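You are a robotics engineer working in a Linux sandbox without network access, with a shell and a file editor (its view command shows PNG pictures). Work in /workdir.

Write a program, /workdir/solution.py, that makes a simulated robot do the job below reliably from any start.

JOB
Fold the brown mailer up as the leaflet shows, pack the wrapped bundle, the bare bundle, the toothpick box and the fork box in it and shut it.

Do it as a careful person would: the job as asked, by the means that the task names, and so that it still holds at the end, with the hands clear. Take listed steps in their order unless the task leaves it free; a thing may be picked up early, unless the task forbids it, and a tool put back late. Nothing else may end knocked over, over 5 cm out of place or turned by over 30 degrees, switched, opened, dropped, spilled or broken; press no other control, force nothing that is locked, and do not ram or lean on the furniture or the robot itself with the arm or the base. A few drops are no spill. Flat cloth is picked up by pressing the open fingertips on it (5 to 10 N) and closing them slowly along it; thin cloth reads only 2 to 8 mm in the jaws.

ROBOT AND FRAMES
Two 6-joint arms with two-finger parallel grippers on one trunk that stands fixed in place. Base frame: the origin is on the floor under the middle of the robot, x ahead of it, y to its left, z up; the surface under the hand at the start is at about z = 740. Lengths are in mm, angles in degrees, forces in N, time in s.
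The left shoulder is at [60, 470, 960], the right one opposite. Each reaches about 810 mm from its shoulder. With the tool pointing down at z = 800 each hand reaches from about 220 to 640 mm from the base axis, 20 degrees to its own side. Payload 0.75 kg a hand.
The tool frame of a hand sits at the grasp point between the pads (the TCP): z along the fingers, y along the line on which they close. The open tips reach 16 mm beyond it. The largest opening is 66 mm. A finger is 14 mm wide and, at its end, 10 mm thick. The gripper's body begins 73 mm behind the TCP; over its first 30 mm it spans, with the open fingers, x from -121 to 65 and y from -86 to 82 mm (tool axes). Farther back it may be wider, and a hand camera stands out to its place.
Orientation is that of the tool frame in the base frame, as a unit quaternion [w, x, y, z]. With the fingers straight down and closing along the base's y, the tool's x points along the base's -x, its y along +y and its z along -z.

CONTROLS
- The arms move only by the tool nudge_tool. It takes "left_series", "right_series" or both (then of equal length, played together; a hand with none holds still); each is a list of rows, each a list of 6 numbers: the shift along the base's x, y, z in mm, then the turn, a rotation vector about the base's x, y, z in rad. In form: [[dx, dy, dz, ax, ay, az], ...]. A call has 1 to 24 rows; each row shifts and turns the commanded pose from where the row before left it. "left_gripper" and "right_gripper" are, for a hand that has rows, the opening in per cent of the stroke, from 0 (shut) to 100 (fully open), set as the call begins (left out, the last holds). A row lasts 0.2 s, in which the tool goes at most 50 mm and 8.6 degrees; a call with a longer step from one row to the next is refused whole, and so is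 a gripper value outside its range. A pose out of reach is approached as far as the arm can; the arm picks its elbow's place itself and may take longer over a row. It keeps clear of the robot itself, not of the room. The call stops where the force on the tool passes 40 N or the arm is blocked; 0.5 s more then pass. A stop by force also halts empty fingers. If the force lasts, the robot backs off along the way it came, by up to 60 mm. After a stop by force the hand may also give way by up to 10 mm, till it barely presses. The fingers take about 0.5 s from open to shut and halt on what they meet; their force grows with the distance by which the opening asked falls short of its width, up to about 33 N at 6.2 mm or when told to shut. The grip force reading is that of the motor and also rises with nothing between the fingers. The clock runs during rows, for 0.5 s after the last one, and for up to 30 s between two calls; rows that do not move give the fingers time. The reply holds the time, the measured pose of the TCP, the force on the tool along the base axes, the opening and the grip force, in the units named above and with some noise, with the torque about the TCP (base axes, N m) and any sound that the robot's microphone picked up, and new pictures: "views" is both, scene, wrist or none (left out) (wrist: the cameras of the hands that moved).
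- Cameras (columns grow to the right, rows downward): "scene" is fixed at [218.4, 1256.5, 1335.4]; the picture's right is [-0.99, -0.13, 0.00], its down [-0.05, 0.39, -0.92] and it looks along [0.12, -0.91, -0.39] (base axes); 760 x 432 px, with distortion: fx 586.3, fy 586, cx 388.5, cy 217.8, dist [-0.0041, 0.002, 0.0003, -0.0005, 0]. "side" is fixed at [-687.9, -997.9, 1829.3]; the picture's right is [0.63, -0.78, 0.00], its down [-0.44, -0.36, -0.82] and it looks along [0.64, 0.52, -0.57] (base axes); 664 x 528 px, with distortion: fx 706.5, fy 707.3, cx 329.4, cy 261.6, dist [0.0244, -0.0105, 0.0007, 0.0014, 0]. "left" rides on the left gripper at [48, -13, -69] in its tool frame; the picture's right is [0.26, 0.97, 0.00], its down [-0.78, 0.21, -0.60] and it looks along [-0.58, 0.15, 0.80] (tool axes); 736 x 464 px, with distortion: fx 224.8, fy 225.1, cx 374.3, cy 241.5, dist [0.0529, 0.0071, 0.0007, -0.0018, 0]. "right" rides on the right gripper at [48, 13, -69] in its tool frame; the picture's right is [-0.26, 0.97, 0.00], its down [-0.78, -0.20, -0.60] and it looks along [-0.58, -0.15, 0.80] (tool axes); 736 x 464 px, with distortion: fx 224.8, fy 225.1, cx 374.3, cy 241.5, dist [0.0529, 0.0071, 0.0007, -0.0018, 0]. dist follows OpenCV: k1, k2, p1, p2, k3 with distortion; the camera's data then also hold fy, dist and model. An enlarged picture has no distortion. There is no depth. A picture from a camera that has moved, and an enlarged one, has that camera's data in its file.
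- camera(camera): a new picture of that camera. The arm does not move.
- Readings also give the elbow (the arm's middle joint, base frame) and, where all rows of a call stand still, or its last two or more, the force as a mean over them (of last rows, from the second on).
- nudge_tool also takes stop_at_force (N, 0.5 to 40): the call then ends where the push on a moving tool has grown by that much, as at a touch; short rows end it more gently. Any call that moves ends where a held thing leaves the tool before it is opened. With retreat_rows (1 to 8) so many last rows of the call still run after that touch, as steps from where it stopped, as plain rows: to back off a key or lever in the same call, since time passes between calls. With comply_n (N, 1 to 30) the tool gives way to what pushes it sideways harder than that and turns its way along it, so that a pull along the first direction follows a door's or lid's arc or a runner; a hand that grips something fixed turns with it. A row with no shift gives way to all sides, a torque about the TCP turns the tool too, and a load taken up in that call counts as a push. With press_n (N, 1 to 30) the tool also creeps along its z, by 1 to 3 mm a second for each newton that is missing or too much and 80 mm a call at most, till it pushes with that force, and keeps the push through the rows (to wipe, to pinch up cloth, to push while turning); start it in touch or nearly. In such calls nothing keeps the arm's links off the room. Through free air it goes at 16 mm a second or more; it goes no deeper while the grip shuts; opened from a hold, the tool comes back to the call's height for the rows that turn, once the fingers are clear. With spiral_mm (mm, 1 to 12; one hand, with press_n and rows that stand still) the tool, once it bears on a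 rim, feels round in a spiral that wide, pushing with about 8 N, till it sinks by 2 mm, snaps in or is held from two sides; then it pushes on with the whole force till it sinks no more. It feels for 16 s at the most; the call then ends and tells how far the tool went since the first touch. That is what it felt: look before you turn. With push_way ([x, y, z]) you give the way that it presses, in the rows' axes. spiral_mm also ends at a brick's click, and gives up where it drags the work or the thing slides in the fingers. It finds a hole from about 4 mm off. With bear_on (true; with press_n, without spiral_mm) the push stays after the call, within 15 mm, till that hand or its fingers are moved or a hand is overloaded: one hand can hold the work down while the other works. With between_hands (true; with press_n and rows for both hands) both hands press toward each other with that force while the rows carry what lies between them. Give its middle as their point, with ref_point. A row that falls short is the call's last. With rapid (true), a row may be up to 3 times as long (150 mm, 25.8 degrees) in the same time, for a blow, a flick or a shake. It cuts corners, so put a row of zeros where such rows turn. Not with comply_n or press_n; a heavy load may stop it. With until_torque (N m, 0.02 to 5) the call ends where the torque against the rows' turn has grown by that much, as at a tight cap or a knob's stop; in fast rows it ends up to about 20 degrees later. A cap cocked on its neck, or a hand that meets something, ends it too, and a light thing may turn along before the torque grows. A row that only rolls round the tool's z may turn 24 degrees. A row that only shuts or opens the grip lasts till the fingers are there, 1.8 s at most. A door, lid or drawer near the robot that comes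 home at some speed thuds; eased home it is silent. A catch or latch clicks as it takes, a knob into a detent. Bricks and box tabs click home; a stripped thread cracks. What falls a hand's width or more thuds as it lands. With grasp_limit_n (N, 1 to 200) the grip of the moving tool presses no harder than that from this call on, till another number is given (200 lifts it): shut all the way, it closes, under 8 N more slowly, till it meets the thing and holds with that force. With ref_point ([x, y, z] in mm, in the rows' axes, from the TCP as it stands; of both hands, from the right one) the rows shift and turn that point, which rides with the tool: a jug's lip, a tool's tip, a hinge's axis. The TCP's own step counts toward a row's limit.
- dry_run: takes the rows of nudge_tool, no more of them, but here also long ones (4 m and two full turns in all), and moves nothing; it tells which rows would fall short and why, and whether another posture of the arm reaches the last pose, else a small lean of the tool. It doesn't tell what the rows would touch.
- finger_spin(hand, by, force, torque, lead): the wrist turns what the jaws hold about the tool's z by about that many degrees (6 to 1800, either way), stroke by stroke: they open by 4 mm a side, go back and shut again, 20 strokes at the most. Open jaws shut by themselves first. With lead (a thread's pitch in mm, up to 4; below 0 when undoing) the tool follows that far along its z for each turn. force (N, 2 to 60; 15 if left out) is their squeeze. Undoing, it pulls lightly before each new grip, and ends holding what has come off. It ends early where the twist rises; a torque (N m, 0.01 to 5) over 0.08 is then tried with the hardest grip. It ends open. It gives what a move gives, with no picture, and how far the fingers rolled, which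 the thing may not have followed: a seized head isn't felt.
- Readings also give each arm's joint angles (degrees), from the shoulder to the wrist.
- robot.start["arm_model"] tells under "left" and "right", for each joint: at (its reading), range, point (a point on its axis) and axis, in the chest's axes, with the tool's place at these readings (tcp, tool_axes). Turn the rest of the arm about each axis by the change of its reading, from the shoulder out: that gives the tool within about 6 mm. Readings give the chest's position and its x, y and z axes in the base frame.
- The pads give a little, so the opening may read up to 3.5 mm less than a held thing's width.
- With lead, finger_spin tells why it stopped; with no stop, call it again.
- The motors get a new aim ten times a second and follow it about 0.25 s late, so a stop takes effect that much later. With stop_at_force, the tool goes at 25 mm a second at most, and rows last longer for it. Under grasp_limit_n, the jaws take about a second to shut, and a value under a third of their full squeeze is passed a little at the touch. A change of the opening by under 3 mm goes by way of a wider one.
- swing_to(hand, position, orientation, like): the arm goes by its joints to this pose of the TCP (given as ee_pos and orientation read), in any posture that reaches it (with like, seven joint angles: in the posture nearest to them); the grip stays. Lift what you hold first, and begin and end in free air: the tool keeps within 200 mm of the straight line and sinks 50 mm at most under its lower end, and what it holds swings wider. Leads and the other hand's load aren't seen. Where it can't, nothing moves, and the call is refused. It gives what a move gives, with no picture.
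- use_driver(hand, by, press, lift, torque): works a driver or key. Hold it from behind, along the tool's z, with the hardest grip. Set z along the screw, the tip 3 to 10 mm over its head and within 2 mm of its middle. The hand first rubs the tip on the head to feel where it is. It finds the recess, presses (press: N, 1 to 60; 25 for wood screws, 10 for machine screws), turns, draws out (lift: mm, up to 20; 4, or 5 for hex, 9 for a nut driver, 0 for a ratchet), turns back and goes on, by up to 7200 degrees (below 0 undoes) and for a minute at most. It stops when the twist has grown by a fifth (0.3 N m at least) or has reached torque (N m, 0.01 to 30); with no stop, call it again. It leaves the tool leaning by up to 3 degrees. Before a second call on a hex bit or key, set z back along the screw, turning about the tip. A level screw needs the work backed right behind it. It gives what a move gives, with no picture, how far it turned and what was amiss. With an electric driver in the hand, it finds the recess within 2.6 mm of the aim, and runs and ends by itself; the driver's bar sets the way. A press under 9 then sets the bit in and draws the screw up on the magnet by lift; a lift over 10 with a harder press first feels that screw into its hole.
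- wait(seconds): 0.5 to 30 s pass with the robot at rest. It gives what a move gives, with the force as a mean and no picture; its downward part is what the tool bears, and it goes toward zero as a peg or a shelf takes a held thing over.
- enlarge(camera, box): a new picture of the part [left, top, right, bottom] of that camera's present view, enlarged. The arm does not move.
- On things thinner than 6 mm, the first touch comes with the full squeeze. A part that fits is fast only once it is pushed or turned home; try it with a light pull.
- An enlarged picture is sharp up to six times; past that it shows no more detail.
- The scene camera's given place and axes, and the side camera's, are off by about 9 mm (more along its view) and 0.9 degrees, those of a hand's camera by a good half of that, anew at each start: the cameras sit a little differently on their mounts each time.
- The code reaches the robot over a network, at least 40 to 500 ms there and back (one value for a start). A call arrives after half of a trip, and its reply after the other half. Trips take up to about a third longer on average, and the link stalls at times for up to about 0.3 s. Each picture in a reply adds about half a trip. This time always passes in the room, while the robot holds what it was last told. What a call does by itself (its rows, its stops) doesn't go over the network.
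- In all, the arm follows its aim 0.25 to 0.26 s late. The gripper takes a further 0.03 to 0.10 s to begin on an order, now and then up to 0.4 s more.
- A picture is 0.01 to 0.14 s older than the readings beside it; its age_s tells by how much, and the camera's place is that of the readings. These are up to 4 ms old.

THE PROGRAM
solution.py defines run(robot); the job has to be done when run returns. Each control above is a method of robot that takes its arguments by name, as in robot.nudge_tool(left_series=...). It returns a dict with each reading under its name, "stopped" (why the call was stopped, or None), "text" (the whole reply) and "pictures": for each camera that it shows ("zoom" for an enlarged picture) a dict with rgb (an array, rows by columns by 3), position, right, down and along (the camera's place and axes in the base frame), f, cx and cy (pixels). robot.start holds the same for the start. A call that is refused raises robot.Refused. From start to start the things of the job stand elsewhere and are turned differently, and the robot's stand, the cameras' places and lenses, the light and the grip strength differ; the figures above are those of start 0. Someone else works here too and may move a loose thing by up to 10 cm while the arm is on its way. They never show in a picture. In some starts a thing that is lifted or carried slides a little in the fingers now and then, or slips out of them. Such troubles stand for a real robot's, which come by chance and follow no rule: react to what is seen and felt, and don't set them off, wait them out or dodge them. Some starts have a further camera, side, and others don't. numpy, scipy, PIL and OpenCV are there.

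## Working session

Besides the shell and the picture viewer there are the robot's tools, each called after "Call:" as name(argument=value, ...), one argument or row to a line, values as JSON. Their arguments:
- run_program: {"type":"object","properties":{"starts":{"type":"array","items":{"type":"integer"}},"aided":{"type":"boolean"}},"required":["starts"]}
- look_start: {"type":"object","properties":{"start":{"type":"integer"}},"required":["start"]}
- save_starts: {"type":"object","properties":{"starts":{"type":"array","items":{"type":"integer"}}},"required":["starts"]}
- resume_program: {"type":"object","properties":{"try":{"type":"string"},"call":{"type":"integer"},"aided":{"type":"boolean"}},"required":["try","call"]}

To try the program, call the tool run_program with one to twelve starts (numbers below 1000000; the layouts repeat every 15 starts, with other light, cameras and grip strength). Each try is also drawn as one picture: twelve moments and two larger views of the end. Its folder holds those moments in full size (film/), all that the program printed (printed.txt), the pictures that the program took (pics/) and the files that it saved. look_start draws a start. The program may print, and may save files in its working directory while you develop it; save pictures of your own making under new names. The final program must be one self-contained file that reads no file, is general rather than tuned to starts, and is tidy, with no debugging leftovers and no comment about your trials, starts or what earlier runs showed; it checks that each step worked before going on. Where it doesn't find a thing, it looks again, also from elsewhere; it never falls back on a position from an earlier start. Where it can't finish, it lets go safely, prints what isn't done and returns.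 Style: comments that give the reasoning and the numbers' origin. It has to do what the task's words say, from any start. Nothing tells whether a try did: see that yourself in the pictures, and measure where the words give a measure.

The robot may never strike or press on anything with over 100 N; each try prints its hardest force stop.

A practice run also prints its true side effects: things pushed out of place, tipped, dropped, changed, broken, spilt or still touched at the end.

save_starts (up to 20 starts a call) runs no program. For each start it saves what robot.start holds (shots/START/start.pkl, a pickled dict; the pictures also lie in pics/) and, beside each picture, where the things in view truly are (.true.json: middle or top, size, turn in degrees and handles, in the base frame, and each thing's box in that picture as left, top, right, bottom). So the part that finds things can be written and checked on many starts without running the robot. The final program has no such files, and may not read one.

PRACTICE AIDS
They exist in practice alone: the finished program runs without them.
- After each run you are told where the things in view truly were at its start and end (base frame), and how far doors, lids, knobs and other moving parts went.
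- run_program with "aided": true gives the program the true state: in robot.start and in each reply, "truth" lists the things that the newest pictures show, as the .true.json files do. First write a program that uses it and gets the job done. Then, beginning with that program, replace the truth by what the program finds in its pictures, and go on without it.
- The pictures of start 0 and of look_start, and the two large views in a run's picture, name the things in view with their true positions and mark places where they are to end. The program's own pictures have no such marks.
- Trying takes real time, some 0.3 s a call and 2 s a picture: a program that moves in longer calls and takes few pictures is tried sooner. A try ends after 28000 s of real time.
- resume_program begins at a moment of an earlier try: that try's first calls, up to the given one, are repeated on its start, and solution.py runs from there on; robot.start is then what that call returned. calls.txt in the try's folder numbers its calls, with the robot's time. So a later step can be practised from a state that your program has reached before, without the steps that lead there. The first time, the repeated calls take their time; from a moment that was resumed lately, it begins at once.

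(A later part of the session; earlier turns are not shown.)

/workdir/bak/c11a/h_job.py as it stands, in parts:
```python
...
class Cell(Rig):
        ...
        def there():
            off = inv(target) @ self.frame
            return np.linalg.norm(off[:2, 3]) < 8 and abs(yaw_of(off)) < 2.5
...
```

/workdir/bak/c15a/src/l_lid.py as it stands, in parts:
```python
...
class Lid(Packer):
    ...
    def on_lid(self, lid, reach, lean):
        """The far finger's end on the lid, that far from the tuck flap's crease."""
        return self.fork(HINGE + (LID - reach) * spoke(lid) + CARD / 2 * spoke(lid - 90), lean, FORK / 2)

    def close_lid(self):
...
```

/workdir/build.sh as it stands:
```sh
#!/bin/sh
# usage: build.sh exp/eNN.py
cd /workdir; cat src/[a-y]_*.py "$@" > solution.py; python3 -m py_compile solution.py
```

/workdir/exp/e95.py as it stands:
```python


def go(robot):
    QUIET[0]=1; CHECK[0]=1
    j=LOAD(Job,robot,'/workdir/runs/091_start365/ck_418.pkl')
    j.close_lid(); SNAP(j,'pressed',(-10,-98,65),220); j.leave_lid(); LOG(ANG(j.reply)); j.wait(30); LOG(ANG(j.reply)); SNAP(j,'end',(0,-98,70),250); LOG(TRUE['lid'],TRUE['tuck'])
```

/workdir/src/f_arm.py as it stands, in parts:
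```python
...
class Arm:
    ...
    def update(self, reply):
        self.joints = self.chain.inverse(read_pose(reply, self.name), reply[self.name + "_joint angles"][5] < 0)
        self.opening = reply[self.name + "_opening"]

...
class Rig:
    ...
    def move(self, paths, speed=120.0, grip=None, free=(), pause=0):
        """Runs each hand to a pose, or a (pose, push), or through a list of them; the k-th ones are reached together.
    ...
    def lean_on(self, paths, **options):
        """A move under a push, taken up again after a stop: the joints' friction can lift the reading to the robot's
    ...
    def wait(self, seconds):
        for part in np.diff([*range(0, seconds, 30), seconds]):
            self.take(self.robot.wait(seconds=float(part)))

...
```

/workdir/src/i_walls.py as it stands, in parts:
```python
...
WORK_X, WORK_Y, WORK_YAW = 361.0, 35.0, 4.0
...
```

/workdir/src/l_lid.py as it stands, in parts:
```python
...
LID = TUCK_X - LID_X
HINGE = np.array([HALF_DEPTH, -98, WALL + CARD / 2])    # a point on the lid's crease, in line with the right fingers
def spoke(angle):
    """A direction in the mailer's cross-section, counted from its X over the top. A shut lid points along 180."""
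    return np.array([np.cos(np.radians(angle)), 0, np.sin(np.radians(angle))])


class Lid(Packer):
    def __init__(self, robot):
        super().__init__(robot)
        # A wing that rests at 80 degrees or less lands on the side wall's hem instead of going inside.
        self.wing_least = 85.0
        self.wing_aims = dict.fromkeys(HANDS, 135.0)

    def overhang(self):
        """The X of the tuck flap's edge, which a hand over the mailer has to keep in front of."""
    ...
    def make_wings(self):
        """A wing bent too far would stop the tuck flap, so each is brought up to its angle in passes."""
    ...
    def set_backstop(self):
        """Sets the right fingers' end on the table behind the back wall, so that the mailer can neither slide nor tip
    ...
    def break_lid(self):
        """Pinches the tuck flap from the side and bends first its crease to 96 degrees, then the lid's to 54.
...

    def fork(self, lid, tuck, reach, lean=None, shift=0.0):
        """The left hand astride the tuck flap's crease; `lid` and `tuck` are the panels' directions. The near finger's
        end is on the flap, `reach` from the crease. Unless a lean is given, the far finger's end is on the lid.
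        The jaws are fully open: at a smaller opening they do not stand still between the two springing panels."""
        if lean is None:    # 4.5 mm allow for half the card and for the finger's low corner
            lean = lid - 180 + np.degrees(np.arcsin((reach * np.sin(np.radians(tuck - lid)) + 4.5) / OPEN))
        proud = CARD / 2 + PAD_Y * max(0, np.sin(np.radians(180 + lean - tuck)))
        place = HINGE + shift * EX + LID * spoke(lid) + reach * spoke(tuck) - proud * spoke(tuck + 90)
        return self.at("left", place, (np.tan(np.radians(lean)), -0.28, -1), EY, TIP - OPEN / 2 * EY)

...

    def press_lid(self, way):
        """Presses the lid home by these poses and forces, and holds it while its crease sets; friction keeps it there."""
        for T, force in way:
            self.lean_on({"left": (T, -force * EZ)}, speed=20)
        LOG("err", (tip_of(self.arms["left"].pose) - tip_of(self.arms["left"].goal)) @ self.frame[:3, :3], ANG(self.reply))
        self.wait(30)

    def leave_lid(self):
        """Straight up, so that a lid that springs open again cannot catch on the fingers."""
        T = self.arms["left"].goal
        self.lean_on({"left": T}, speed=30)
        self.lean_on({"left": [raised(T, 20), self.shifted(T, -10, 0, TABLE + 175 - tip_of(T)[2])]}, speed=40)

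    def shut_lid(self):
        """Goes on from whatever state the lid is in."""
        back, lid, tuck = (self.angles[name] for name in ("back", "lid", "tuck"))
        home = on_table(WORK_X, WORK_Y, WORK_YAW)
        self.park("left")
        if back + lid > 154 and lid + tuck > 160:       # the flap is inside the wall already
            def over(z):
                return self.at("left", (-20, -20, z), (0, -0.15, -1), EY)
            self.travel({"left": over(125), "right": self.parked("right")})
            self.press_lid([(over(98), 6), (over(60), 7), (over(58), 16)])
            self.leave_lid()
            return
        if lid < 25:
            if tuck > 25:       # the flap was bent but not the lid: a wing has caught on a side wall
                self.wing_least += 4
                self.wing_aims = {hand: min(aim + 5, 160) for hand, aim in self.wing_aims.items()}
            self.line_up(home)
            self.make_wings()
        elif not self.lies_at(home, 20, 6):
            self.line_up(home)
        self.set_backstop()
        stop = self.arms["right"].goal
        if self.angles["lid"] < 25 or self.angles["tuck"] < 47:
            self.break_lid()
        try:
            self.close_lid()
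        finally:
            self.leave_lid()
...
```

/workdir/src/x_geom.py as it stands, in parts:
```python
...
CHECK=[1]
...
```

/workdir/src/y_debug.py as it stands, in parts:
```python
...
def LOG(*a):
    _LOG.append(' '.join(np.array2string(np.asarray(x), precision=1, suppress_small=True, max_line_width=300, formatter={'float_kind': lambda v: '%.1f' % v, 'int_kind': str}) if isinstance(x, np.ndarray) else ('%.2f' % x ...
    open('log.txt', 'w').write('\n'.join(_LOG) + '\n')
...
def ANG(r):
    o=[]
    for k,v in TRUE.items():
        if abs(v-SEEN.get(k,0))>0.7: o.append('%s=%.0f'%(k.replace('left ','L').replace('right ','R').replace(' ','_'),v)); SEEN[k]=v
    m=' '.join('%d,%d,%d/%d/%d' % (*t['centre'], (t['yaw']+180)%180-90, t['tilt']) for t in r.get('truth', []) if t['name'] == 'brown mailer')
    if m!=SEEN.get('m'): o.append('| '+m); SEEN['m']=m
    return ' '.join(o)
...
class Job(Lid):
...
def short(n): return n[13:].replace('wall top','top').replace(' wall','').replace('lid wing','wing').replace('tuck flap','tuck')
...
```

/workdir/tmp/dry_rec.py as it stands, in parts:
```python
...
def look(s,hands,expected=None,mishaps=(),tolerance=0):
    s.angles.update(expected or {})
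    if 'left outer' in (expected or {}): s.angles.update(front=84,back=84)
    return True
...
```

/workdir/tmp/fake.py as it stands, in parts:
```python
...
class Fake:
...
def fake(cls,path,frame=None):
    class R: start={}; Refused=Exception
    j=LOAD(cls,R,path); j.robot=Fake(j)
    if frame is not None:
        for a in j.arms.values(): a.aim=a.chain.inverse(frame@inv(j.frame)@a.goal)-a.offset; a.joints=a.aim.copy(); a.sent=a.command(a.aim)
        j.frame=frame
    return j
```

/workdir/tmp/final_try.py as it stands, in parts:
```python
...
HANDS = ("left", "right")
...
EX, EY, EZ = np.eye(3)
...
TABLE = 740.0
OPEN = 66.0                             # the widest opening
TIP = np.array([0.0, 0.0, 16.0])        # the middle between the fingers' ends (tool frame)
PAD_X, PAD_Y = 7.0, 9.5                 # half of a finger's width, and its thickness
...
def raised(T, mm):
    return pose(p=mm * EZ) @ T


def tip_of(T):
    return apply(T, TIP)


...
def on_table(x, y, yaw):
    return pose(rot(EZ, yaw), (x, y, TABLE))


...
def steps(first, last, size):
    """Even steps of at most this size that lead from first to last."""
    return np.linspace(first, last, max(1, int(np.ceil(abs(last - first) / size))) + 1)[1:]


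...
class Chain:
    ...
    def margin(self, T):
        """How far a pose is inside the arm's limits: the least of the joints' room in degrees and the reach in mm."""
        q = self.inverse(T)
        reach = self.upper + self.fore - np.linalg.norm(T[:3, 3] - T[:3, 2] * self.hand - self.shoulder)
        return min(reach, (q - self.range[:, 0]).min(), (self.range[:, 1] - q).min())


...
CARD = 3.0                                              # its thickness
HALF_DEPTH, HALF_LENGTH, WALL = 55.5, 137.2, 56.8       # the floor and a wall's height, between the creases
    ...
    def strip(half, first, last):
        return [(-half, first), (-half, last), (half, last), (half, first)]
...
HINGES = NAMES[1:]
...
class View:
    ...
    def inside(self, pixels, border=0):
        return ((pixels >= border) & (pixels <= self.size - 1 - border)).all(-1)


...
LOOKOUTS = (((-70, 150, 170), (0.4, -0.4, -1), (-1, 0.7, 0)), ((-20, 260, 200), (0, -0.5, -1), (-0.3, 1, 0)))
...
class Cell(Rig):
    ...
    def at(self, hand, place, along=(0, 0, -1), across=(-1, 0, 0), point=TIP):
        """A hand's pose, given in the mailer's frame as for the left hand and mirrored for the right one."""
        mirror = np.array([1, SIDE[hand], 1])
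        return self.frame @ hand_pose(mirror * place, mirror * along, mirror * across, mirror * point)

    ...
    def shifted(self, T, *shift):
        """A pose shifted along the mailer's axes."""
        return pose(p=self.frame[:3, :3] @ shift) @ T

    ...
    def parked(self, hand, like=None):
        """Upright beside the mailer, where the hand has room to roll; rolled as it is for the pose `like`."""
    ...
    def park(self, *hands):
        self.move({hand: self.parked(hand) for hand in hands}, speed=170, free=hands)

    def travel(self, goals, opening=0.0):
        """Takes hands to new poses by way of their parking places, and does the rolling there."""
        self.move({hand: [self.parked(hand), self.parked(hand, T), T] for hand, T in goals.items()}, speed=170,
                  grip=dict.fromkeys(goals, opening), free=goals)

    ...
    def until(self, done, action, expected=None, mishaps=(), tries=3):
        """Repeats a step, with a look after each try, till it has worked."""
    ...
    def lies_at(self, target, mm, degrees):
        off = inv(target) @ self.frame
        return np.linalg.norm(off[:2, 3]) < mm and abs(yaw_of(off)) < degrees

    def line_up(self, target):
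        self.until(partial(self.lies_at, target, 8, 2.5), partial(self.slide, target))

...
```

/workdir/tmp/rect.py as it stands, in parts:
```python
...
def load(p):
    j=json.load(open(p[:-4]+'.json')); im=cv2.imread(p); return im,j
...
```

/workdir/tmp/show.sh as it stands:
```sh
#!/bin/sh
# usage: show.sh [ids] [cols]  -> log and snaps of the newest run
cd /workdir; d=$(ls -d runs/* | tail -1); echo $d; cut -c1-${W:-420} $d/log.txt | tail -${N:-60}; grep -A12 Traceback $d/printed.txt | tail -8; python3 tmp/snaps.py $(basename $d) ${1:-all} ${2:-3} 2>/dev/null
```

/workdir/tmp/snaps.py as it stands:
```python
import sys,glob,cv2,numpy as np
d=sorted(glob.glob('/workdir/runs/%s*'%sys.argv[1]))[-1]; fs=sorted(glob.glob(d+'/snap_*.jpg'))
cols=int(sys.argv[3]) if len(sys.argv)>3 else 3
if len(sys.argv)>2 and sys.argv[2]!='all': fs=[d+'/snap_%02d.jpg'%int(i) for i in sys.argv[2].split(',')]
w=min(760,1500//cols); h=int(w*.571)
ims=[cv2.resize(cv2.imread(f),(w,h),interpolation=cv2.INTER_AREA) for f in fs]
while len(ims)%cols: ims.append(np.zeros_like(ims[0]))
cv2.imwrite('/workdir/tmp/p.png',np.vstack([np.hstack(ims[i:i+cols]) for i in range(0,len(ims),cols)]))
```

View /workdir/tmp/p.png

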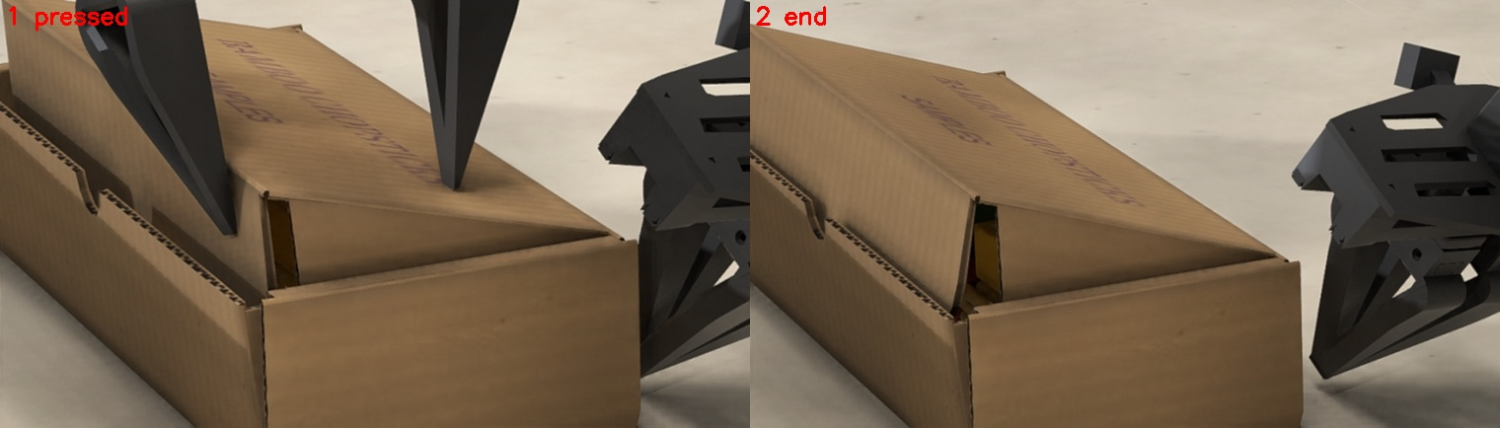

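```bash
cd /workdir; python3 - <<'E'
s=open('src/l_lid.py').read()
a=s.index('    def fork(self'); b=s.index('    def press_lid(self')
new='''    def fork(self, place, lean, finger):
        """The left hand with its jaws along X and its wrist toward the robot, placed by the end of its near finger (-1)
        or its far one (1). The jaws are fully open: at less, they do not stand still between two springing panels."""
        return self.at("left", place, (np.tan(np.radians(lean)), -0.28, -1), EY, TIP + finger * OPEN / 2 * EY)

    def on_tuck(self, lid, tuck, lean, shift):
        """The near finger's end on the tuck flap's outer face; `lid` and `tuck` are the panels' directions."""
        proud = CARD / 2 + PAD_Y * max(0, np.sin(np.radians(180 + lean - tuck)))
        return self.fork(HINGE + shift * EX + LID * spoke(lid) + 32 * spoke(tuck) - proud * spoke(tuck + 90), lean, -1)

    def on_lid(self, lid, reach, lean):
        """The far finger's end on the lid, that far from the tuck flap's crease. Its low corner takes up 2 mm."""
        return self.fork(HINGE + (LID - reach) * spoke(lid) + (CARD / 2 + 2) * spoke(lid - 90), lean, 1)

    def close_lid(self):
        """By the panels' sizes, the tuck flap's edge reaches the front wall with the lid at 152 degrees, and passes
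        inside only if the flap is bent by over 98. So the near finger bends it to 102 while it draws the lid down,
        and to 112 over the wall, where a lean of 149 degrees less than the lid's sets the far finger on the lid.
        From 161 degrees on the wall holds the flap, and the far finger alone presses the lid."""
        stop, arm, axes = self.arms["right"].goal, self.arms["left"], self.frame[:3, :3]
        lid = self.angles["back"] + self.angles["lid"]
        tuck, last = lid + self.angles["tuck"], np.clip(lid + 5, 142, 149)
        strain = np.zeros(3)

        def steer(T, push):
            """Goes to T, and aims the next move beyond its goal by most of what this one fell short."""
            hold = axes @ (-0.8 * max(0, push[0]), 0, -15)
            self.lean_on({"left": (self.shifted(T, *strain), axes @ push), "right": (stop, hold)}, speed=25)
            miss = (tip_of(T) - tip_of(arm.pose)) @ axes
            strain[:] = np.clip(strain + 0.7 * miss * (1, 0, 1), -18, 18)
            LOG(" miss", miss, "strain", strain[::2], "op %.1f" % arm.opening, ANG(self.reply))
        first = self.on_tuck(lid, tuck, 10, WALL * np.cos(np.radians(self.angles["back"])))
        self.move({"left": [self.at("left", (-50, 230, 220), across=EY), raised(first, 35)]},
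                  speed=170, grip={"left": OPEN}, free=["left"])
        self.move({"left": raised(first, 4)}, speed=40)
        for s in steps(0, 1, 0.125):
            angle = tuck + s * (last + 102 - tuck)
            steer(self.on_tuck(lid + s ** 0.6 * (last - lid), angle, 10 + s * (last - 157), 3 * s),
                  (2 + 2 * s) * spoke(angle + 90))
        self.look([], {"lid": last - self.angles["back"], "tuck": 100.0})     # the push may have moved the mailer
        for angle in (last + 1, last + 2, *steps(last + 2, 161, 3.5)):
            steer(self.on_tuck(angle, angle + 112, angle - 149, self.deeper),
                  4 * spoke(angle + 202) + np.interp(angle, (142, 150), (3, 6)) * spoke(angle + 90))
        LOG("crossed")
        for angle, reach, lean, force in ((162, 60, 6, 6), (165, 52, 2, 7), (170, 47, 0, 8), (175, 44, -2, 10)):
            steer(self.on_lid(angle, reach, lean), force * spoke(angle + 90))
        if strain[2] < -17:     # the flap's edge stands on the wall, or a wing does
            self.deeper += 4
            return
        self.press_lid([(self.shifted(self.on_lid(183, 44, -4), *strain), 18)])

'''
s=s[:a]+new+s[b:]
s=s.replace('''        self.wing_aims = dict.fromkeys(HANDS, 135.0)
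''','''        self.wing_aims = dict.fromkeys(HANDS, 135.0)
        self.deeper = 0.0       # how many mm more the tuck flap is pushed in, once it has missed its way
''')
open('src/l_lid.py','w').write(s)
E
sed -i "s/    j.close_lid(); SNAP/    j.deeper=0; j.close_lid(); SNAP/" exp/e95.py; ./build.sh exp/e95.py
```

```text
(no output)
```

Call:
resume_program(
  try="091_start365",
  call=418,
  aided=true,
)

```text
start 365: the program ran to its end; ended at 1374 s after 29 calls; force stops 0; side effects: none; picture: runs/097_start365/film.png
truly, at the start (base frame, mm): brown mailer middle [380.0, 41.0, 741.0], turned -90.0 degrees; wrapped bundle middle [555.0, 271.0, 750.0], turned -117.0 degrees; brown mailer inside top [384.0, 41.0, 743.0], turned -90.0 degrees; bare bundle middle [467.0, -269.0, 750.0], turned -78.0 degrees; toothpick box middle [413.0, 426.0, 750.0], turned 31.0 degrees; fork box middle [370.0, -360.0, 750.0], turned -12.0 degrees; brown mailer left outer wall middle [379.0, 207.0, 741.0], turned to 0.0 degrees (shut 90.0, open 0.0); brown mailer left wall top middle [379.0, 239.0, 741.0], turned to 0.0 degrees (shut 90.0, open 0.0); brown mailer left inner wall middle [378.0, 270.0, 741.0], turned to 0.0 degrees (shut 90.0, open 0.0); brown mailer left front ear middle [296.0, 198.0, 741.0], turned to -0.0 degrees (shut 90.0, open 0.0); brown mailer left back ear middle [462.0, 200.0, 741.0], turned to 0.0 degrees (shut 90.0, open 0.0); brown mailer right inner wall middle [382.0, -188.0, 741.0], turned to 0.0 degrees (shut 90.0, open 0.0); brown mailer right wall top middle [382.0, -157.0, 741.0], turned to 0.0 degrees (shut 90.0, open 0.0); brown mailer right outer wall middle [382.0, -125.0, 741.0], turned to 0.0 degrees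 (shut 90.0, open 0.0); brown mailer right front ear middle [299.0, -118.0, 741.0], turned to -0.0 degrees (shut 90.0, open 0.0); brown mailer right back ear middle [464.0, -117.0, 741.0], turned to 0.0 degrees (shut 90.0, open 0.0)
truly, at the end (base frame, mm): brown mailer middle [350.0, 34.0, 741.0], turned -88.0 degrees; wrapped bundle middle [384.0, 39.0, 753.0], turned -177.0 degrees; brown mailer inside top [354.0, 34.0, 743.0], turned -88.0 degrees; bare bundle middle [350.0, 30.0, 753.0], turned 1.0 degrees; toothpick box middle [365.0, 96.0, 773.0], turned -88.0 degrees; fork box middle [368.0, -8.0, 773.0], turned 93.0 degrees; brown mailer right lid wing middle [355.0, -92.0, 775.0], turned to 89.7 degrees (shut 90.0, open 0.0); brown mailer right inner wall middle [354.0, -96.0, 771.0], turned to 89.4 degrees (shut 90.0, open 0.0); brown mailer right outer wall middle [354.0, -103.0, 770.0], turned to 89.5 degrees (shut 90.0, open 0.0); brown mailer right wall top middle [354.0, -100.0, 799.0], turned to 89.9 degrees (shut 90.0, open 0.0); brown mailer back wall middle [405.0, 36.0, 770.0], turned to 91.3 degrees (shut 90.0, open 0.0); brown mailer right front ear middle [320.0, -101.0, 771.0], turned to 89.4 degrees (shut 90.0, open 0.0); brown mailer lid middle [351.0, 34.0, 796.0], turned to 91.1 degrees (shut 90.0, open 0.0); brown mailer tuck flap middle [297.0, 32.0, 769.0], turned to 88.3 degrees (shut 90.0, open 0.0); brown mailer front wall middle [292.0, 32.0, 770.0], turned to 84.1 degrees (shut 90.0, open 0.0); brown mailer left lid wing middle [347.0, 160.0, 775.0], turned to 88.9 degrees (shut 90.0, open 0.0)
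truly, parts that move: brown mailer left outer wall turns from 90 (shut) to 0 (open) degrees: 0 at the start, 0 to 0 on the way, 0 at the end; brown mailer left wall top turns from 90 (shut) to 0 (open) degrees: 0 at the start, 0 to 89.2 on the way, 89.2 at the end; brown mailer left inner wall turns from 90 (shut) to 0 (open) degrees: 0 at the start, 0 to 0 on the way, 0 at the end; brown mailer left front ear turns from 90 (shut) to 0 (open) degrees: -0 at the start, -0 to -0 on the way, -0 at the end; brown mailer left back ear turns from 90 (shut) to 0 (open) degrees: 0 at the start, 0 to 0 on the way, 0 at the end; brown mailer right inner wall turns from 90 (shut) to 0 (open) degrees: 0 at the start, 0 to 89.4 on the way, 89.4 at the end; brown mailer right wall top turns from 90 (shut) to 0 (open) degrees: 0 at the start, 0 to 90 on the way, 89.9 at the end; brown mailer right outer wall turns from 90 (shut) to 0 (open) degrees: 0 at the start, 0 to 89.5 on the way, 89.5 at the end
```

```bash
cd /workdir; W=160 N=24 sh tmp/show.sh all 2
```

```text
runs/097_start365
 miss [-0.4 1.7 -3.3] strain [1.3 -3.7] op 66.0 tuck=78
 miss [-0.0 1.8 -0.2] strain [1.3 -3.9] op 66.0 lid=44 tuck=87
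 miss [-0.8 2.1 -0.9] strain [0.7 -4.5] op 66.0 lid=46 tuck=95
 miss [-1.5 2.5 -0.7] strain [-0.3 -5.0] op 66.0 lid=47 tuck=103 | 362,34,742/5/0
 miss [-1.3 2.7 -1.3] strain [-1.2 -5.9] op 66.0 lid=49 tuck=110
LOOK #429 0.005 [363.1 33.6] 4.3 err [1.4 1.9] -0.4 lid=51/49 tuck=109/110 Ltop=76/89 Rtop=83/90 Rinner=95/89 | | 362,34,741/5/0
 miss [3.7 4.1 -0.2] strain [1.4 -6.1] op 66.0 lid=52
 miss [1.4 3.7 1.2] strain [2.4 -5.2] op 66.0 lid=53 tuck=114
 miss [1.3 3.7 2.2] strain [3.3 -3.6] op 66.0 lid=56
 miss [1.2 3.7 1.7] strain [4.2 -2.4] op 66.0 lid=59
 miss [1.1 4.0 1.9] strain [5.0 -1.1] op 66.0 lid=63
 miss [0.9 3.9 1.2] strain [5.6 -0.3] op 66.0 lid=66
 miss [0.6 3.5 0.7] strain [6.0 0.2] op 66.0 lid=69 tuck=116
crossed
 miss [-5.3 0.2 -0.8] strain [2.3 -0.4] op 66.0 lid=64 tuck=112 | 362,37,741/4/0
 miss [-5.2 -1.3 -0.5] strain [-1.4 -0.7] op 66.0 lid=66 tuck=104 | 358,37,741/4/0
 miss [-4.0 -0.5 -2.1] strain [-4.2 -2.2] op 66.0 lid=70 Lwing=88 tuck=98 | 355,36,741/3/0
 miss [-0.7 -0.9 -0.0] strain [-4.7 -2.3] op 66.0 lid=80 tuck=96 | 351,36,741/2/0
err [3.1 2.3 2.7] lid=91 tuck=88 | 349,37,741/2/0
SNAP 1 pressed | 350,36,741/2/0 L [3.5 1.8 2.7] op65.3 R [1.3 -0.6 -3.4] op0.3
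| 350,34,741/2/0

SNAP 2 end  L [1.7 -3.6 13.7] op65.7 R [1.2 -0.5 -3.2] op0.3
91.10 88.30
```

View /workdir/tmp/p.png

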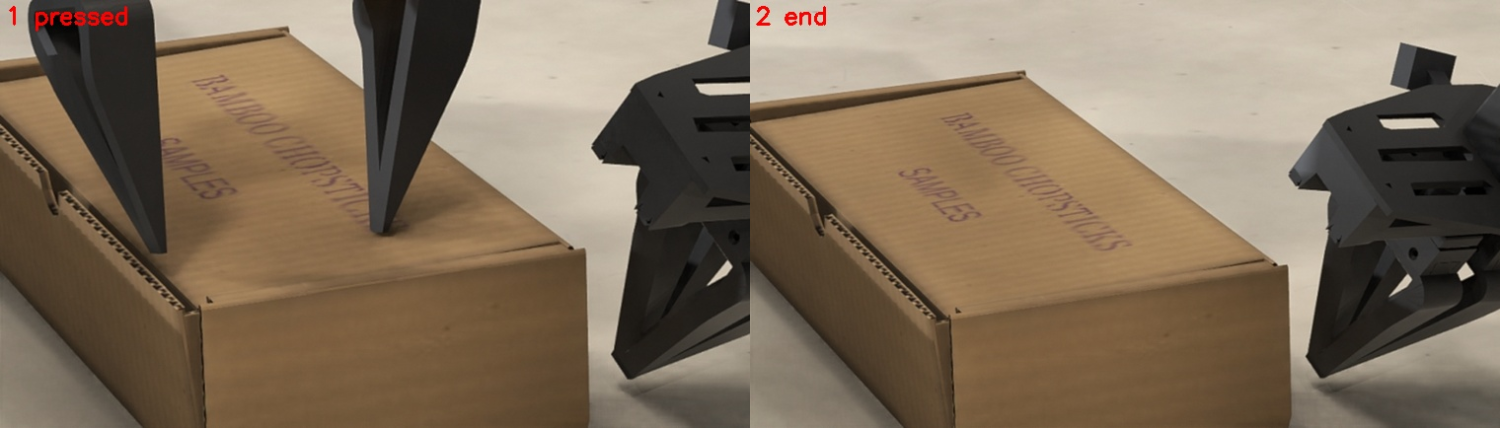

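```bash
cd /workdir; python3 - <<'E'
s=open('src/l_lid.py').read()
s=s.replace('''        """The far finger's end on the lid, that far from the tuck flap's crease. Its low corner takes up 2 mm."""
        return self.fork(HINGE + (LID - reach) * spoke(lid) + (CARD / 2 + 2) * spoke(lid - 90), lean, 1)
''','''        """The far finger's end on the lid, that far from the tuck flap's crease."""
        return self.fork(HINGE + (LID - reach) * spoke(lid) + CARD / 2 * spoke(lid - 90), lean, 1)
''')
s=s.replace('''        for angle, reach, lean, force in ((162, 60, 6, 6), (165, 52, 2, 7), (170, 47, 0, 8), (175, 44, -2, 10)):
''','''        strain[0] = 0       # that was against the flap
        for angle, reach, lean, force in ((165, 62, 7, 7), (168, 54, 1, 7), (172, 48, -2, 8), (176, 44, -5, 10)):
''')
s=s.replace("self.on_lid(183, 44, -4)","self.on_lid(182, 44, -8)")
open('src/l_lid.py','w').write(s)
E
grep -n "WORK_X" src/*.py | head -3; grep -n "def margin" -A12 src/b_kin.py; cat tmp/dry.py | head -40; cat exp/full.py
```

```text
src/i_walls.py:10:WORK_X, WORK_Y, WORK_YAW = 361.0, 35.0, 4.0
src/i_walls.py:132:        home, first = on_table(WORK_X, flat[1, 3], WORK_YAW), max(rest, 40)
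src/l_lid.py:191:        home = on_table(WORK_X, WORK_Y, WORK_YAW)
78:    def margin(self, T):
79-        """How far a pose is inside the arm's limits: the least of the joints' room in degrees and the reach in mm."""
80-        q = self.inverse(T)
81-        reach = self.upper + self.fore - np.linalg.norm(T[:3, 3] - T[:3, 2] * self.hand - self.shoulder)
82-        return min(reach, (q - self.range[:, 0]).min(), (self.range[:, 1] - q).min())
# whole job with an ideal robot: clearance warnings for a start frame
exec(open('/workdir/tmp/fake.py').read())
def THING_ERR(*a): return ''
def ANG(*a): return ''
def BIAS(*a): pass
_LOG0=LOG
def LOG(*a):
    if str(a[0]).strip().startswith(('NEAR','STEP','HALT')): _LOG0(*a)
def look(s,hands,expected=None,mishaps=(),tolerance=0):
    s.angles.update(expected or {})
    if 'left outer' in (expected or {}): s.angles.update(front=84,back=84)
    return True
Job.look=look; Job.hand_view=lambda s,h:None; Job.in_jaws=lambda s,h,t,held:held
Job.shows=lambda *a:True
Job.pinch=lambda s,h:s.set_grip(h,2)
lay=int(sys.argv[1]); st=pickle.load(open('/workdir/shots/%d/start.pkl'%lay,'rb'))
tr={t['name']:t for f in glob.glob('/workdir/shots/%d/pics/*.true.json'%lay) for t in (lambda d:d if isinstance(d,list) else d['things'])(json.load(open(f)))}
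def place_of(th):
    t=tr[th.name]; return pose(rot(EZ,t['yaw']+(90 if t['size'][1]>t['size'][0] else 0)),t['centre'])
def find_thing(thing,view,level,guess=None): return (guess if guess is not None else place_of(thing)),0.9
class R: start=st
j=Job(R); j.robot=Fake(j); m=tr['brown mailer']; j.frame=on_table(*m['centre'][:2],(m['yaw']+180)%180-90)
og=Job.set_grip
def sg(s,h,mm):
    og(s,h,mm)
    if mm==0 and s.__dict__.get('w'): s.robot.g[h]=s.arms[h].opening=s.w-1.5
Job.set_grip=sg
op=Job.pick
def pk(s,h,th,T): s.w=th.size[1]; r=op(s,h,th,T); s.w=0; return r
Job.pick=pk
ow=Job.wait
def wt(s,t): ow(s,t); s.clicks=2 if sys._getframe(1).f_code.co_name=='hook_side' and sys._getframe(1).f_locals['lean']<-15 else 0
Job.wait=wt
CHECK[0]=0; j.move({h:j.at(h,*LOOKOUTS[0]) for h in HANDS}); CHECK[0]=1
j.do(1); print('JAM'); j.angles.update({'lid':10,'tuck':48,'left wing':82,'right wing':82}); j.shut_lid(); print('calls',j.robot.n,'time',j.robot.t)


def go(robot):
    global Lid
    QUIET[0]=1; CHECK[0]=0; Lid=Job
    _run(Counting(robot))
    LOG('END',*[THING_ERR(JOB[0],t,None) for t in THINGS],'real %.0f'%(time.time()-_T0))
```

```bash
cd /workdir; ./build.sh exp/full.py; cat > tmp/lidreach.py <<'E'
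exec(open('/workdir/tmp/fake.py').read())
def ANG(*a): return ''
_LOG0=LOG
def LOG(*a):
    if str(a[0]).strip().startswith(('NEAR','STEP','HALT')): print(*a)
Job.look=lambda *a,**k: True
for lay in (0,4,5,9):
  st=pickle.load(open('/workdir/shots/%d/start.pkl'%lay,'rb'))
  class R: start=st
  j=Job(R); print('shoulder',j.arms['left'].chain.shoulder)
  for dx,dy,da in ((0,0,0),(8,-8,2.5),(20,-20,6),(14,-14,6),(-20,20,-6)):
    j.frame=on_table(WORK_X+dx,WORK_Y+dy,WORK_YAW+da); c=j.arms['left'].chain
    P=[j.on_tuck(122,176,10,0),j.on_tuck(142,244,-5,3),j.on_tuck(143,255,-6,8),j.on_tuck(161,273,12,0),j.on_lid(165,62,7),j.on_lid(176,44,-5),j.on_lid(182,44,-8),j.shifted(j.on_lid(182,44,-8),-10,0,115),j.shifted(j.on_tuck(143,255,-6,8),18,0,-18)]
    print(lay,dx,dy,da,[round(c.margin(T)) for T in P])
j.robot=Fake(j); j.frame=on_table(WORK_X,WORK_Y,WORK_YAW)
j.angles.update({k:90 for k in HINGES}); j.angles.update({'lid':32,'tuck':54,'front':84})
CHECK[0]=0; j.move({h:j.at(h,*LOOKOUTS[0]) for h in HANDS}); CHECK[0]=1
j.shut_lid()
j.angles.update({'lid':75,'tuck':98}); j.shut_lid()
E
python3 tmp/lidreach.py 2>&1 | tail -50
```

```text
shoulder [ 60. 470. 960.]
0 0 0 0 [27, 18, 15, 23, 22, 20, 18, 25, 11]
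0 8 -8 2.5 [23, 14, 11, 20, 19, 17, 15, 16, 6]
0 20 -20 6 [8, 3, -1, 14, 14, 11, 9, -1, -7]
0 14 -14 6 [15, 10, 7, 17, 16, 14, 12, 6, 0]
0 -20 20 -6 [35, 25, 23, 30, 29, 27, 25, 34, 19]
shoulder [ 60. 470. 960.]
4 0 0 0 [27, 18, 15, 23, 22, 20, 18, 25, 11]
4 8 -8 2.5 [23, 14, 11, 20, 19, 17, 15, 17, 6]
4 20 -20 6 [8, 3, -1, 14, 14, 11, 9, -1, -7]
4 14 -14 6 [16, 10, 7, 17, 16, 14, 12, 6, 0]
4 -20 20 -6 [35, 25, 23, 30, 29, 27, 25, 34, 19]
shoulder [ 60. 470. 960.]
5 0 0 0 [27, 18, 15, 23, 22, 20, 18, 25, 11]
5 8 -8 2.5 [23, 14, 11, 20, 19, 17, 15, 17, 6]
5 20 -20 6 [8, 3, -1, 14, 14, 11, 9, -1, -7]
5 14 -14 6 [16, 10, 7, 17, 16, 14, 12, 7, 0]
5 -20 20 -6 [35, 25, 23, 30, 29, 27, 25, 34, 19]
shoulder [ 60. 470. 960.]
9 0 0 0 [27, 18, 16, 23, 22, 20, 18, 25, 11]
9 8 -8 2.5 [23, 14, 11, 20, 19, 17, 15, 17, 6]
9 20 -20 6 [8, 4, -1, 14, 14, 11, 9, -1, -7]
9 14 -14 6 [16, 10, 7, 17, 16, 14, 12, 7, 0]
9 -20 20 -6 [35, 25, 23, 30, 29, 27, 25, 34, 19]
  NEAR shut_lid:set_backstop:95 #6 R d405/table 22@8/9
  NEAR steer:lean_on:155 #16 L cube/tuck 5@1/2
  NEAR steer:lean_on:155 #17 L cube/tuck 0@0/1
  NEAR steer:lean_on:155 #18 L cube/tuck 0@0/1
  NEAR steer:lean_on:155 #19 L cube/tuck 0@0/4
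  NEAR steer:lean_on:155 #20 L cube/tuck 0@0/4; L rail/tuck 4@3/4
  NEAR steer:lean_on:155 #21 L rail/tuck 0@2/4; L cube/tuck 0@0/4
  NEAR steer:lean_on:155 #22 L rail/tuck 0@0/4; L cube/tuck 0@0/4
  NEAR steer:lean_on:155 #23 L rail/tuck 0@0/4; L cube/tuck 0@0/4; L motor/tuck 5@3/4; L plate/tuck 5@3/4
  NEAR steer:lean_on:155 #24 L rail/tuck 0@0/6; L plate/tuck 6@0/6; L cube/tuck 0@0/6; L motor/tuck 6@0/6
  NEAR steer:lean_on:155 #25 L rail/tuck 0@0/7; L cube/tuck 0@0/7
  NEAR steer:lean_on:155 #26 L rail/tuck 0@0/3; L cube/tuck 0@0/3
  NEAR steer:lean_on:155 #27 L rail/lid 0@0/3; L cube/tuck 0@0/3
  NEAR press_lid:lean_on:155 #28 L rail/lid 0@0/4; L cube/tuck 0@0/4; L plate/tuck 4@3/4; L motor/tuck 4@3/4
  NEAR leave_lid:lean_on:155 #30 L rail/lid 0@0/15; L cube/tuck 0@0/15; L rail/tuck 0@1/15
  NEAR <module>:shut_lid:216 #31 R d405/table 22@0/13
```

```bash
cd /workdir; for d in runs/091_* runs/084_*; do grep '^LOOK' $d/log.txt | tail -1 | cut -c1-150; done; cat src/m_main.py
```

```text
LOOK #456 0.001 [360.5 38.3] 6.2 err [1.8 -0.3] 0.0 lid=86/91 tuck=88/88 Ltop=83/89 Linner=95/90 Rtop=78/87 Rinner=97/92 | Linner=90 Lwing=89
LOOK #482 0.001 [352.5 41.1] 5.1 err [1.9 -0.5] 0.1 lid=87/91 tuck=79/88 Ltop=83/88 Linner=95/91 Rtop=79/88 Rinner=96/91 | 
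LOOK #457 0.001 [355.4 36.1] 4.0 err [1.9 -0.1] 0.1 lid=93/91 tuck=85/88 Ltop=85/90 Linner=95/89 Rtop=83/88 | 
LOOK #484 0.001 [359.7 37.1] 5.1 err [2.2 0.8] -0.0 lid=89/91 tuck=88/88 Ltop=84/89 Linner=95/91 Rtop=84/88 Rinner=95/91 | | 354,35,741/5/0
LOOK #482 0.001 [359.8 40.0] 2.3 err [0.8 -0.6] 0.0 lid=87/91 tuck=88/88 Ltop=79/90 Linner=96/89 Rtop=83/88 | Lwing=89 | 353,39,741/2/0
LOOK #480 0.000 [361.2 35.4] 5.4 err [1.6 -0.5] 0.1 lid=86/91 tuck=88/88 Ltop=83/90 Linner=95/89 Rtop=76/87 Rinner=98/92 | Lwing=89
LOOK #484 0.001 [362.9 40.2] 3.8 err [2.5 -0.3] 0.2 lid=90/91 tuck=88/88 Ltop=78/88 Linner=97/91 Rtop=84/88 | Ltop=88 | 361,40,741/4/0
LOOK #484 0.000 [360.1 41.2] 2.8 err [1.4 -0.7] 0.1 lid=90/91 tuck=88/88 Ltop=80/90 Linner=96/89 Rtop=77/89 Rinner=97/91 | Rtop=89 Rinner=91
LOOK #466 0.000 [362.7 42.6] 3.8 err [1.7 -0.6] 0.1 lid=86/91 tuck=89/88 Ltop=84/90 Linner=95/89 Rtop=83/88 Rinner=95/91 | Ltop=90
LOOK #504 0.000 [359.0 37.7] 4.7 err [1.9 -0.3] 0.1 lid=93/91 tuck=88/88 Ltop=76/89 Linner=98/90 Rtop=83/89 Rinner=95/90 | | 355,38,741/5/0
LOOK #489 0.000 [353.3 30.5] 6.0 err [1.5 -0.0] 0.0 lid=93/91 tuck=88/88 Ltop=76/90 Linner=97/90 Rtop=83/88 | Ltop=90 Rtop=88
LOOK #485 0.001 [359.2 45.1] 4.9 err [0.9 -0.1] -0.3 lid=91/91 tuck=88/88 Ltop=84/89 Linner=95/90 Rtop=83/89 Rinner=95/90 | | 355,44,741/5/0
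LOOK #453 0.001 [357.8 34.8] 3.6 err [1.5 -0.3] -0.0 lid=90/91 tuck=88/88 | Lwing=89 | 356,36,741/4/0
LOOK #481 0.000 [360.7 41.4] 3.5 err [1.5 -0.9] 0.0 lid=89/91 tuck=88/88 Ltop=83/87 | | 353,40,741/3/0
LOOK #454 0.001 [359.9 38.7] 4.8 err [1.1 -0.5] 0.0 lid=87/91 tuck=89/88 Ltop=84/89 Linner=95/91 | | 350,41,741/5/0
LOOK #481 0.006 [359.3 37.3] 4.2 err [1.8 -1.1] 0.1 lid=88/93 tuck=88/86 | | 355,37,741/4/0
LOOK #481 0.001 [353.8 38.6] 4.1 err [1.9 -0.9] 0.1 lid=85/91 tuck=89/88 | Rinner=98 Lwing=89
LOOK #477 0.000 [363.0 45.5] 3.2 err [1.7 0.2] -0.4 lid=86/91 tuck=89/88 | 
LOOK #506 0.002 [359.8 39.1] 4.0 err [1.6 -2.7] 0.0 lid=85/91 tuck=88/88 Ltop=82/89 Linner=96/90 | 
LOOK #451 0.004 [366.6 34.2] 2.8 err [2.1 -0.0] 0.2 lid=86/91 tuck=88/88 Ltop=84/89 Linner=95/90 | Rtop=84 Lwing=89 | 357,30,741/2/0
LOOK #480 0.000 [360.4 37.3] 4.9 err [1.8 -0.6] 0.1 lid=86/91 tuck=87/88 Ltop=83/88 Rinner=96/100 | Lwing=89
LOOK #529 0.000 [354.4 31.5] 2.2 err [1.7 -0.9] 0.0 lid=92/91 tuck=86/88 Ltop=82/87 | Lfront_ear=90 | 350,32,741/2/0
LOOK #482 0.000 [353.0 37.7] 4.4 err [0.9 -0.7] -0.2 lid=86/91 tuck=88/88 Rtop=84/79 Rinner=95/100 | | 351,38,741/4/0
LOOK #479 0.001 [356.4 40.3] 6.1 err [1.6 -0.3] 0.2 lid=90/91 tuck=88/88 Ltop=83/87 | Lwing=89 | 356,42,741/6/0


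# ---------------------------------------------------------------------------
# The job
# ---------------------------------------------------------------------------
AGENDA = [("find the mailer", Cell.find),
          ("fold up the front and back wall", Walls.make_long_walls),
          *((f"fold in the {hand} ears", partial(Sides.make_ears, hand=hand)) for hand in HANDS),
          *((f"lock the {hand} side wall", partial(Sides.make_side, hand=hand)) for hand in HANDS[::-1]),
          ("press the side walls level", Sides.level_hems),
          *((f"pack the {thing.name}", partial(Packer.pack, thing=thing, place=place))
            for thing, place in zip(THINGS, PLACES)),
          ("shut the lid", Lid.make_lid)]


def run(robot):
    """Each step ends with a look from beside the mailer, so the hands are clear when the last one returns."""
    cell, left = None, list(AGENDA)
    try:
        cell = Lid(robot)
        while left:
            left[0][1](cell)
            print("Done:", left.pop(0)[0])
    except Exception as error:      # whatever it is, the hands must not stay in the work
        print("Stopped:", error)
        print("Not done:", ", ".join(name for name, _ in left))
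        LOG("TROUBLE", __import__("traceback").format_exc())
        if cell is not None and cell.frame is not None:
            with suppress(robot.Refused):
                cell.withdraw()
```

```bash
cd /workdir; python3 - <<'E'
s=open('src/l_lid.py').read()
a=s.index('    def press_lid(self')
new='''    def press_lid(self, way):
        """Presses the lid down by these poses and forces and holds it while its crease sets. Friction keeps it there."""
        for T, force in way:
            self.lean_on({"left": (T, -force * EZ)}, speed=20)
        LOG("err", (tip_of(self.arms["left"].pose) - tip_of(self.arms["left"].goal)) @ self.frame[:3, :3], ANG(self.reply))
        self.wait(30)

    def leave_lid(self):
        """Straight up, so that a lid that springs open again cannot catch on the fingers."""
        T = self.arms["left"].goal
        self.lean_on({"left": T}, speed=30)
        self.lean_on({"left": [raised(T, 20), self.shifted(T, -10, 0, TABLE + 175 - tip_of(T)[2])]}, speed=40)

    def press_home(self):
        """The last degrees hardly show in a picture, so the lid is always pressed once more, near its front."""
        def over(z):
            return self.at("left", (-20, -20, z), (0, -0.15, -1), EY)
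        self.travel({"left": over(125), "right": self.parked("right")})
        self.press_lid([(over(98), 6), (over(60), 7), (over(58), 16)])
        self.leave_lid()
        self.wait(20)       # a lid that is going to creep open does so before it is looked at
        self.pressed_home = True

    def shut_lid(self):
        """Goes on from whatever state the lid is in."""
        back, lid, tuck = (self.angles[name] for name in ("back", "lid", "tuck"))
        home, self.pressed_home = on_table(WORK_X, WORK_Y, WORK_YAW), False
        self.park("left")
        if back + lid > 154 and lid + tuck > 160:       # the flap is inside the wall
            self.press_home()
            return
        if lid < 25:
            if tuck > 25:       # the flap was bent but not the lid: a wing has caught on a side wall
                self.wing_least += 4
                self.wing_aims = {hand: min(aim + 5, 160) for hand, aim in self.wing_aims.items()}
            self.line_up(home)
            self.make_wings()
        elif not self.lies_at(home, 14, 6):
            self.line_up(home)
        self.set_backstop()
        stop = self.arms["right"].goal
        if self.angles["lid"] < 25 or self.angles["tuck"] < 47:
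            self.break_lid()
        try:
            self.close_lid()
        finally:
            self.leave_lid()
        self.move({"right": [stop, self.shifted(stop, 8, -40, 25)]}, speed=30)
        self.move({"left": self.at("left", (-50, 230, 170), across=EY), "right": self.shifted(stop, 8, -130, 90)})

    def make_lid(self):
        """Within 6 degrees of level, the lid has its wings and its tuck flap inside."""
        # What is left if the step breaks off: the lid half in, sprung open again, or not yet bent.
        mishaps = [{"lid": lid, "tuck": tuck} for lid, tuck in ((70, 100), (48, 60), (10, 48))]
        self.until(lambda: self.pressed_home and self.angles["back"] + self.angles["lid"] > 174, self.shut_lid,
                   {"lid": 91.0, "tuck": 88.0}, mishaps, tries=7)
'''
s=s[:a]+new
s=s.replace('''once it has missed its way
''','''once it has missed its way
        self.pressed_home = False
''')
s=s.replace("            self.deeper += 4\n","            self.deeper = min(self.deeper + 4, 8)\n")
open('src/l_lid.py','w').write(s)
E
./build.sh exp/full.py; mkdir -p bak/c16a; cp -r src bak/c16a/
```

```text
(no output)
```

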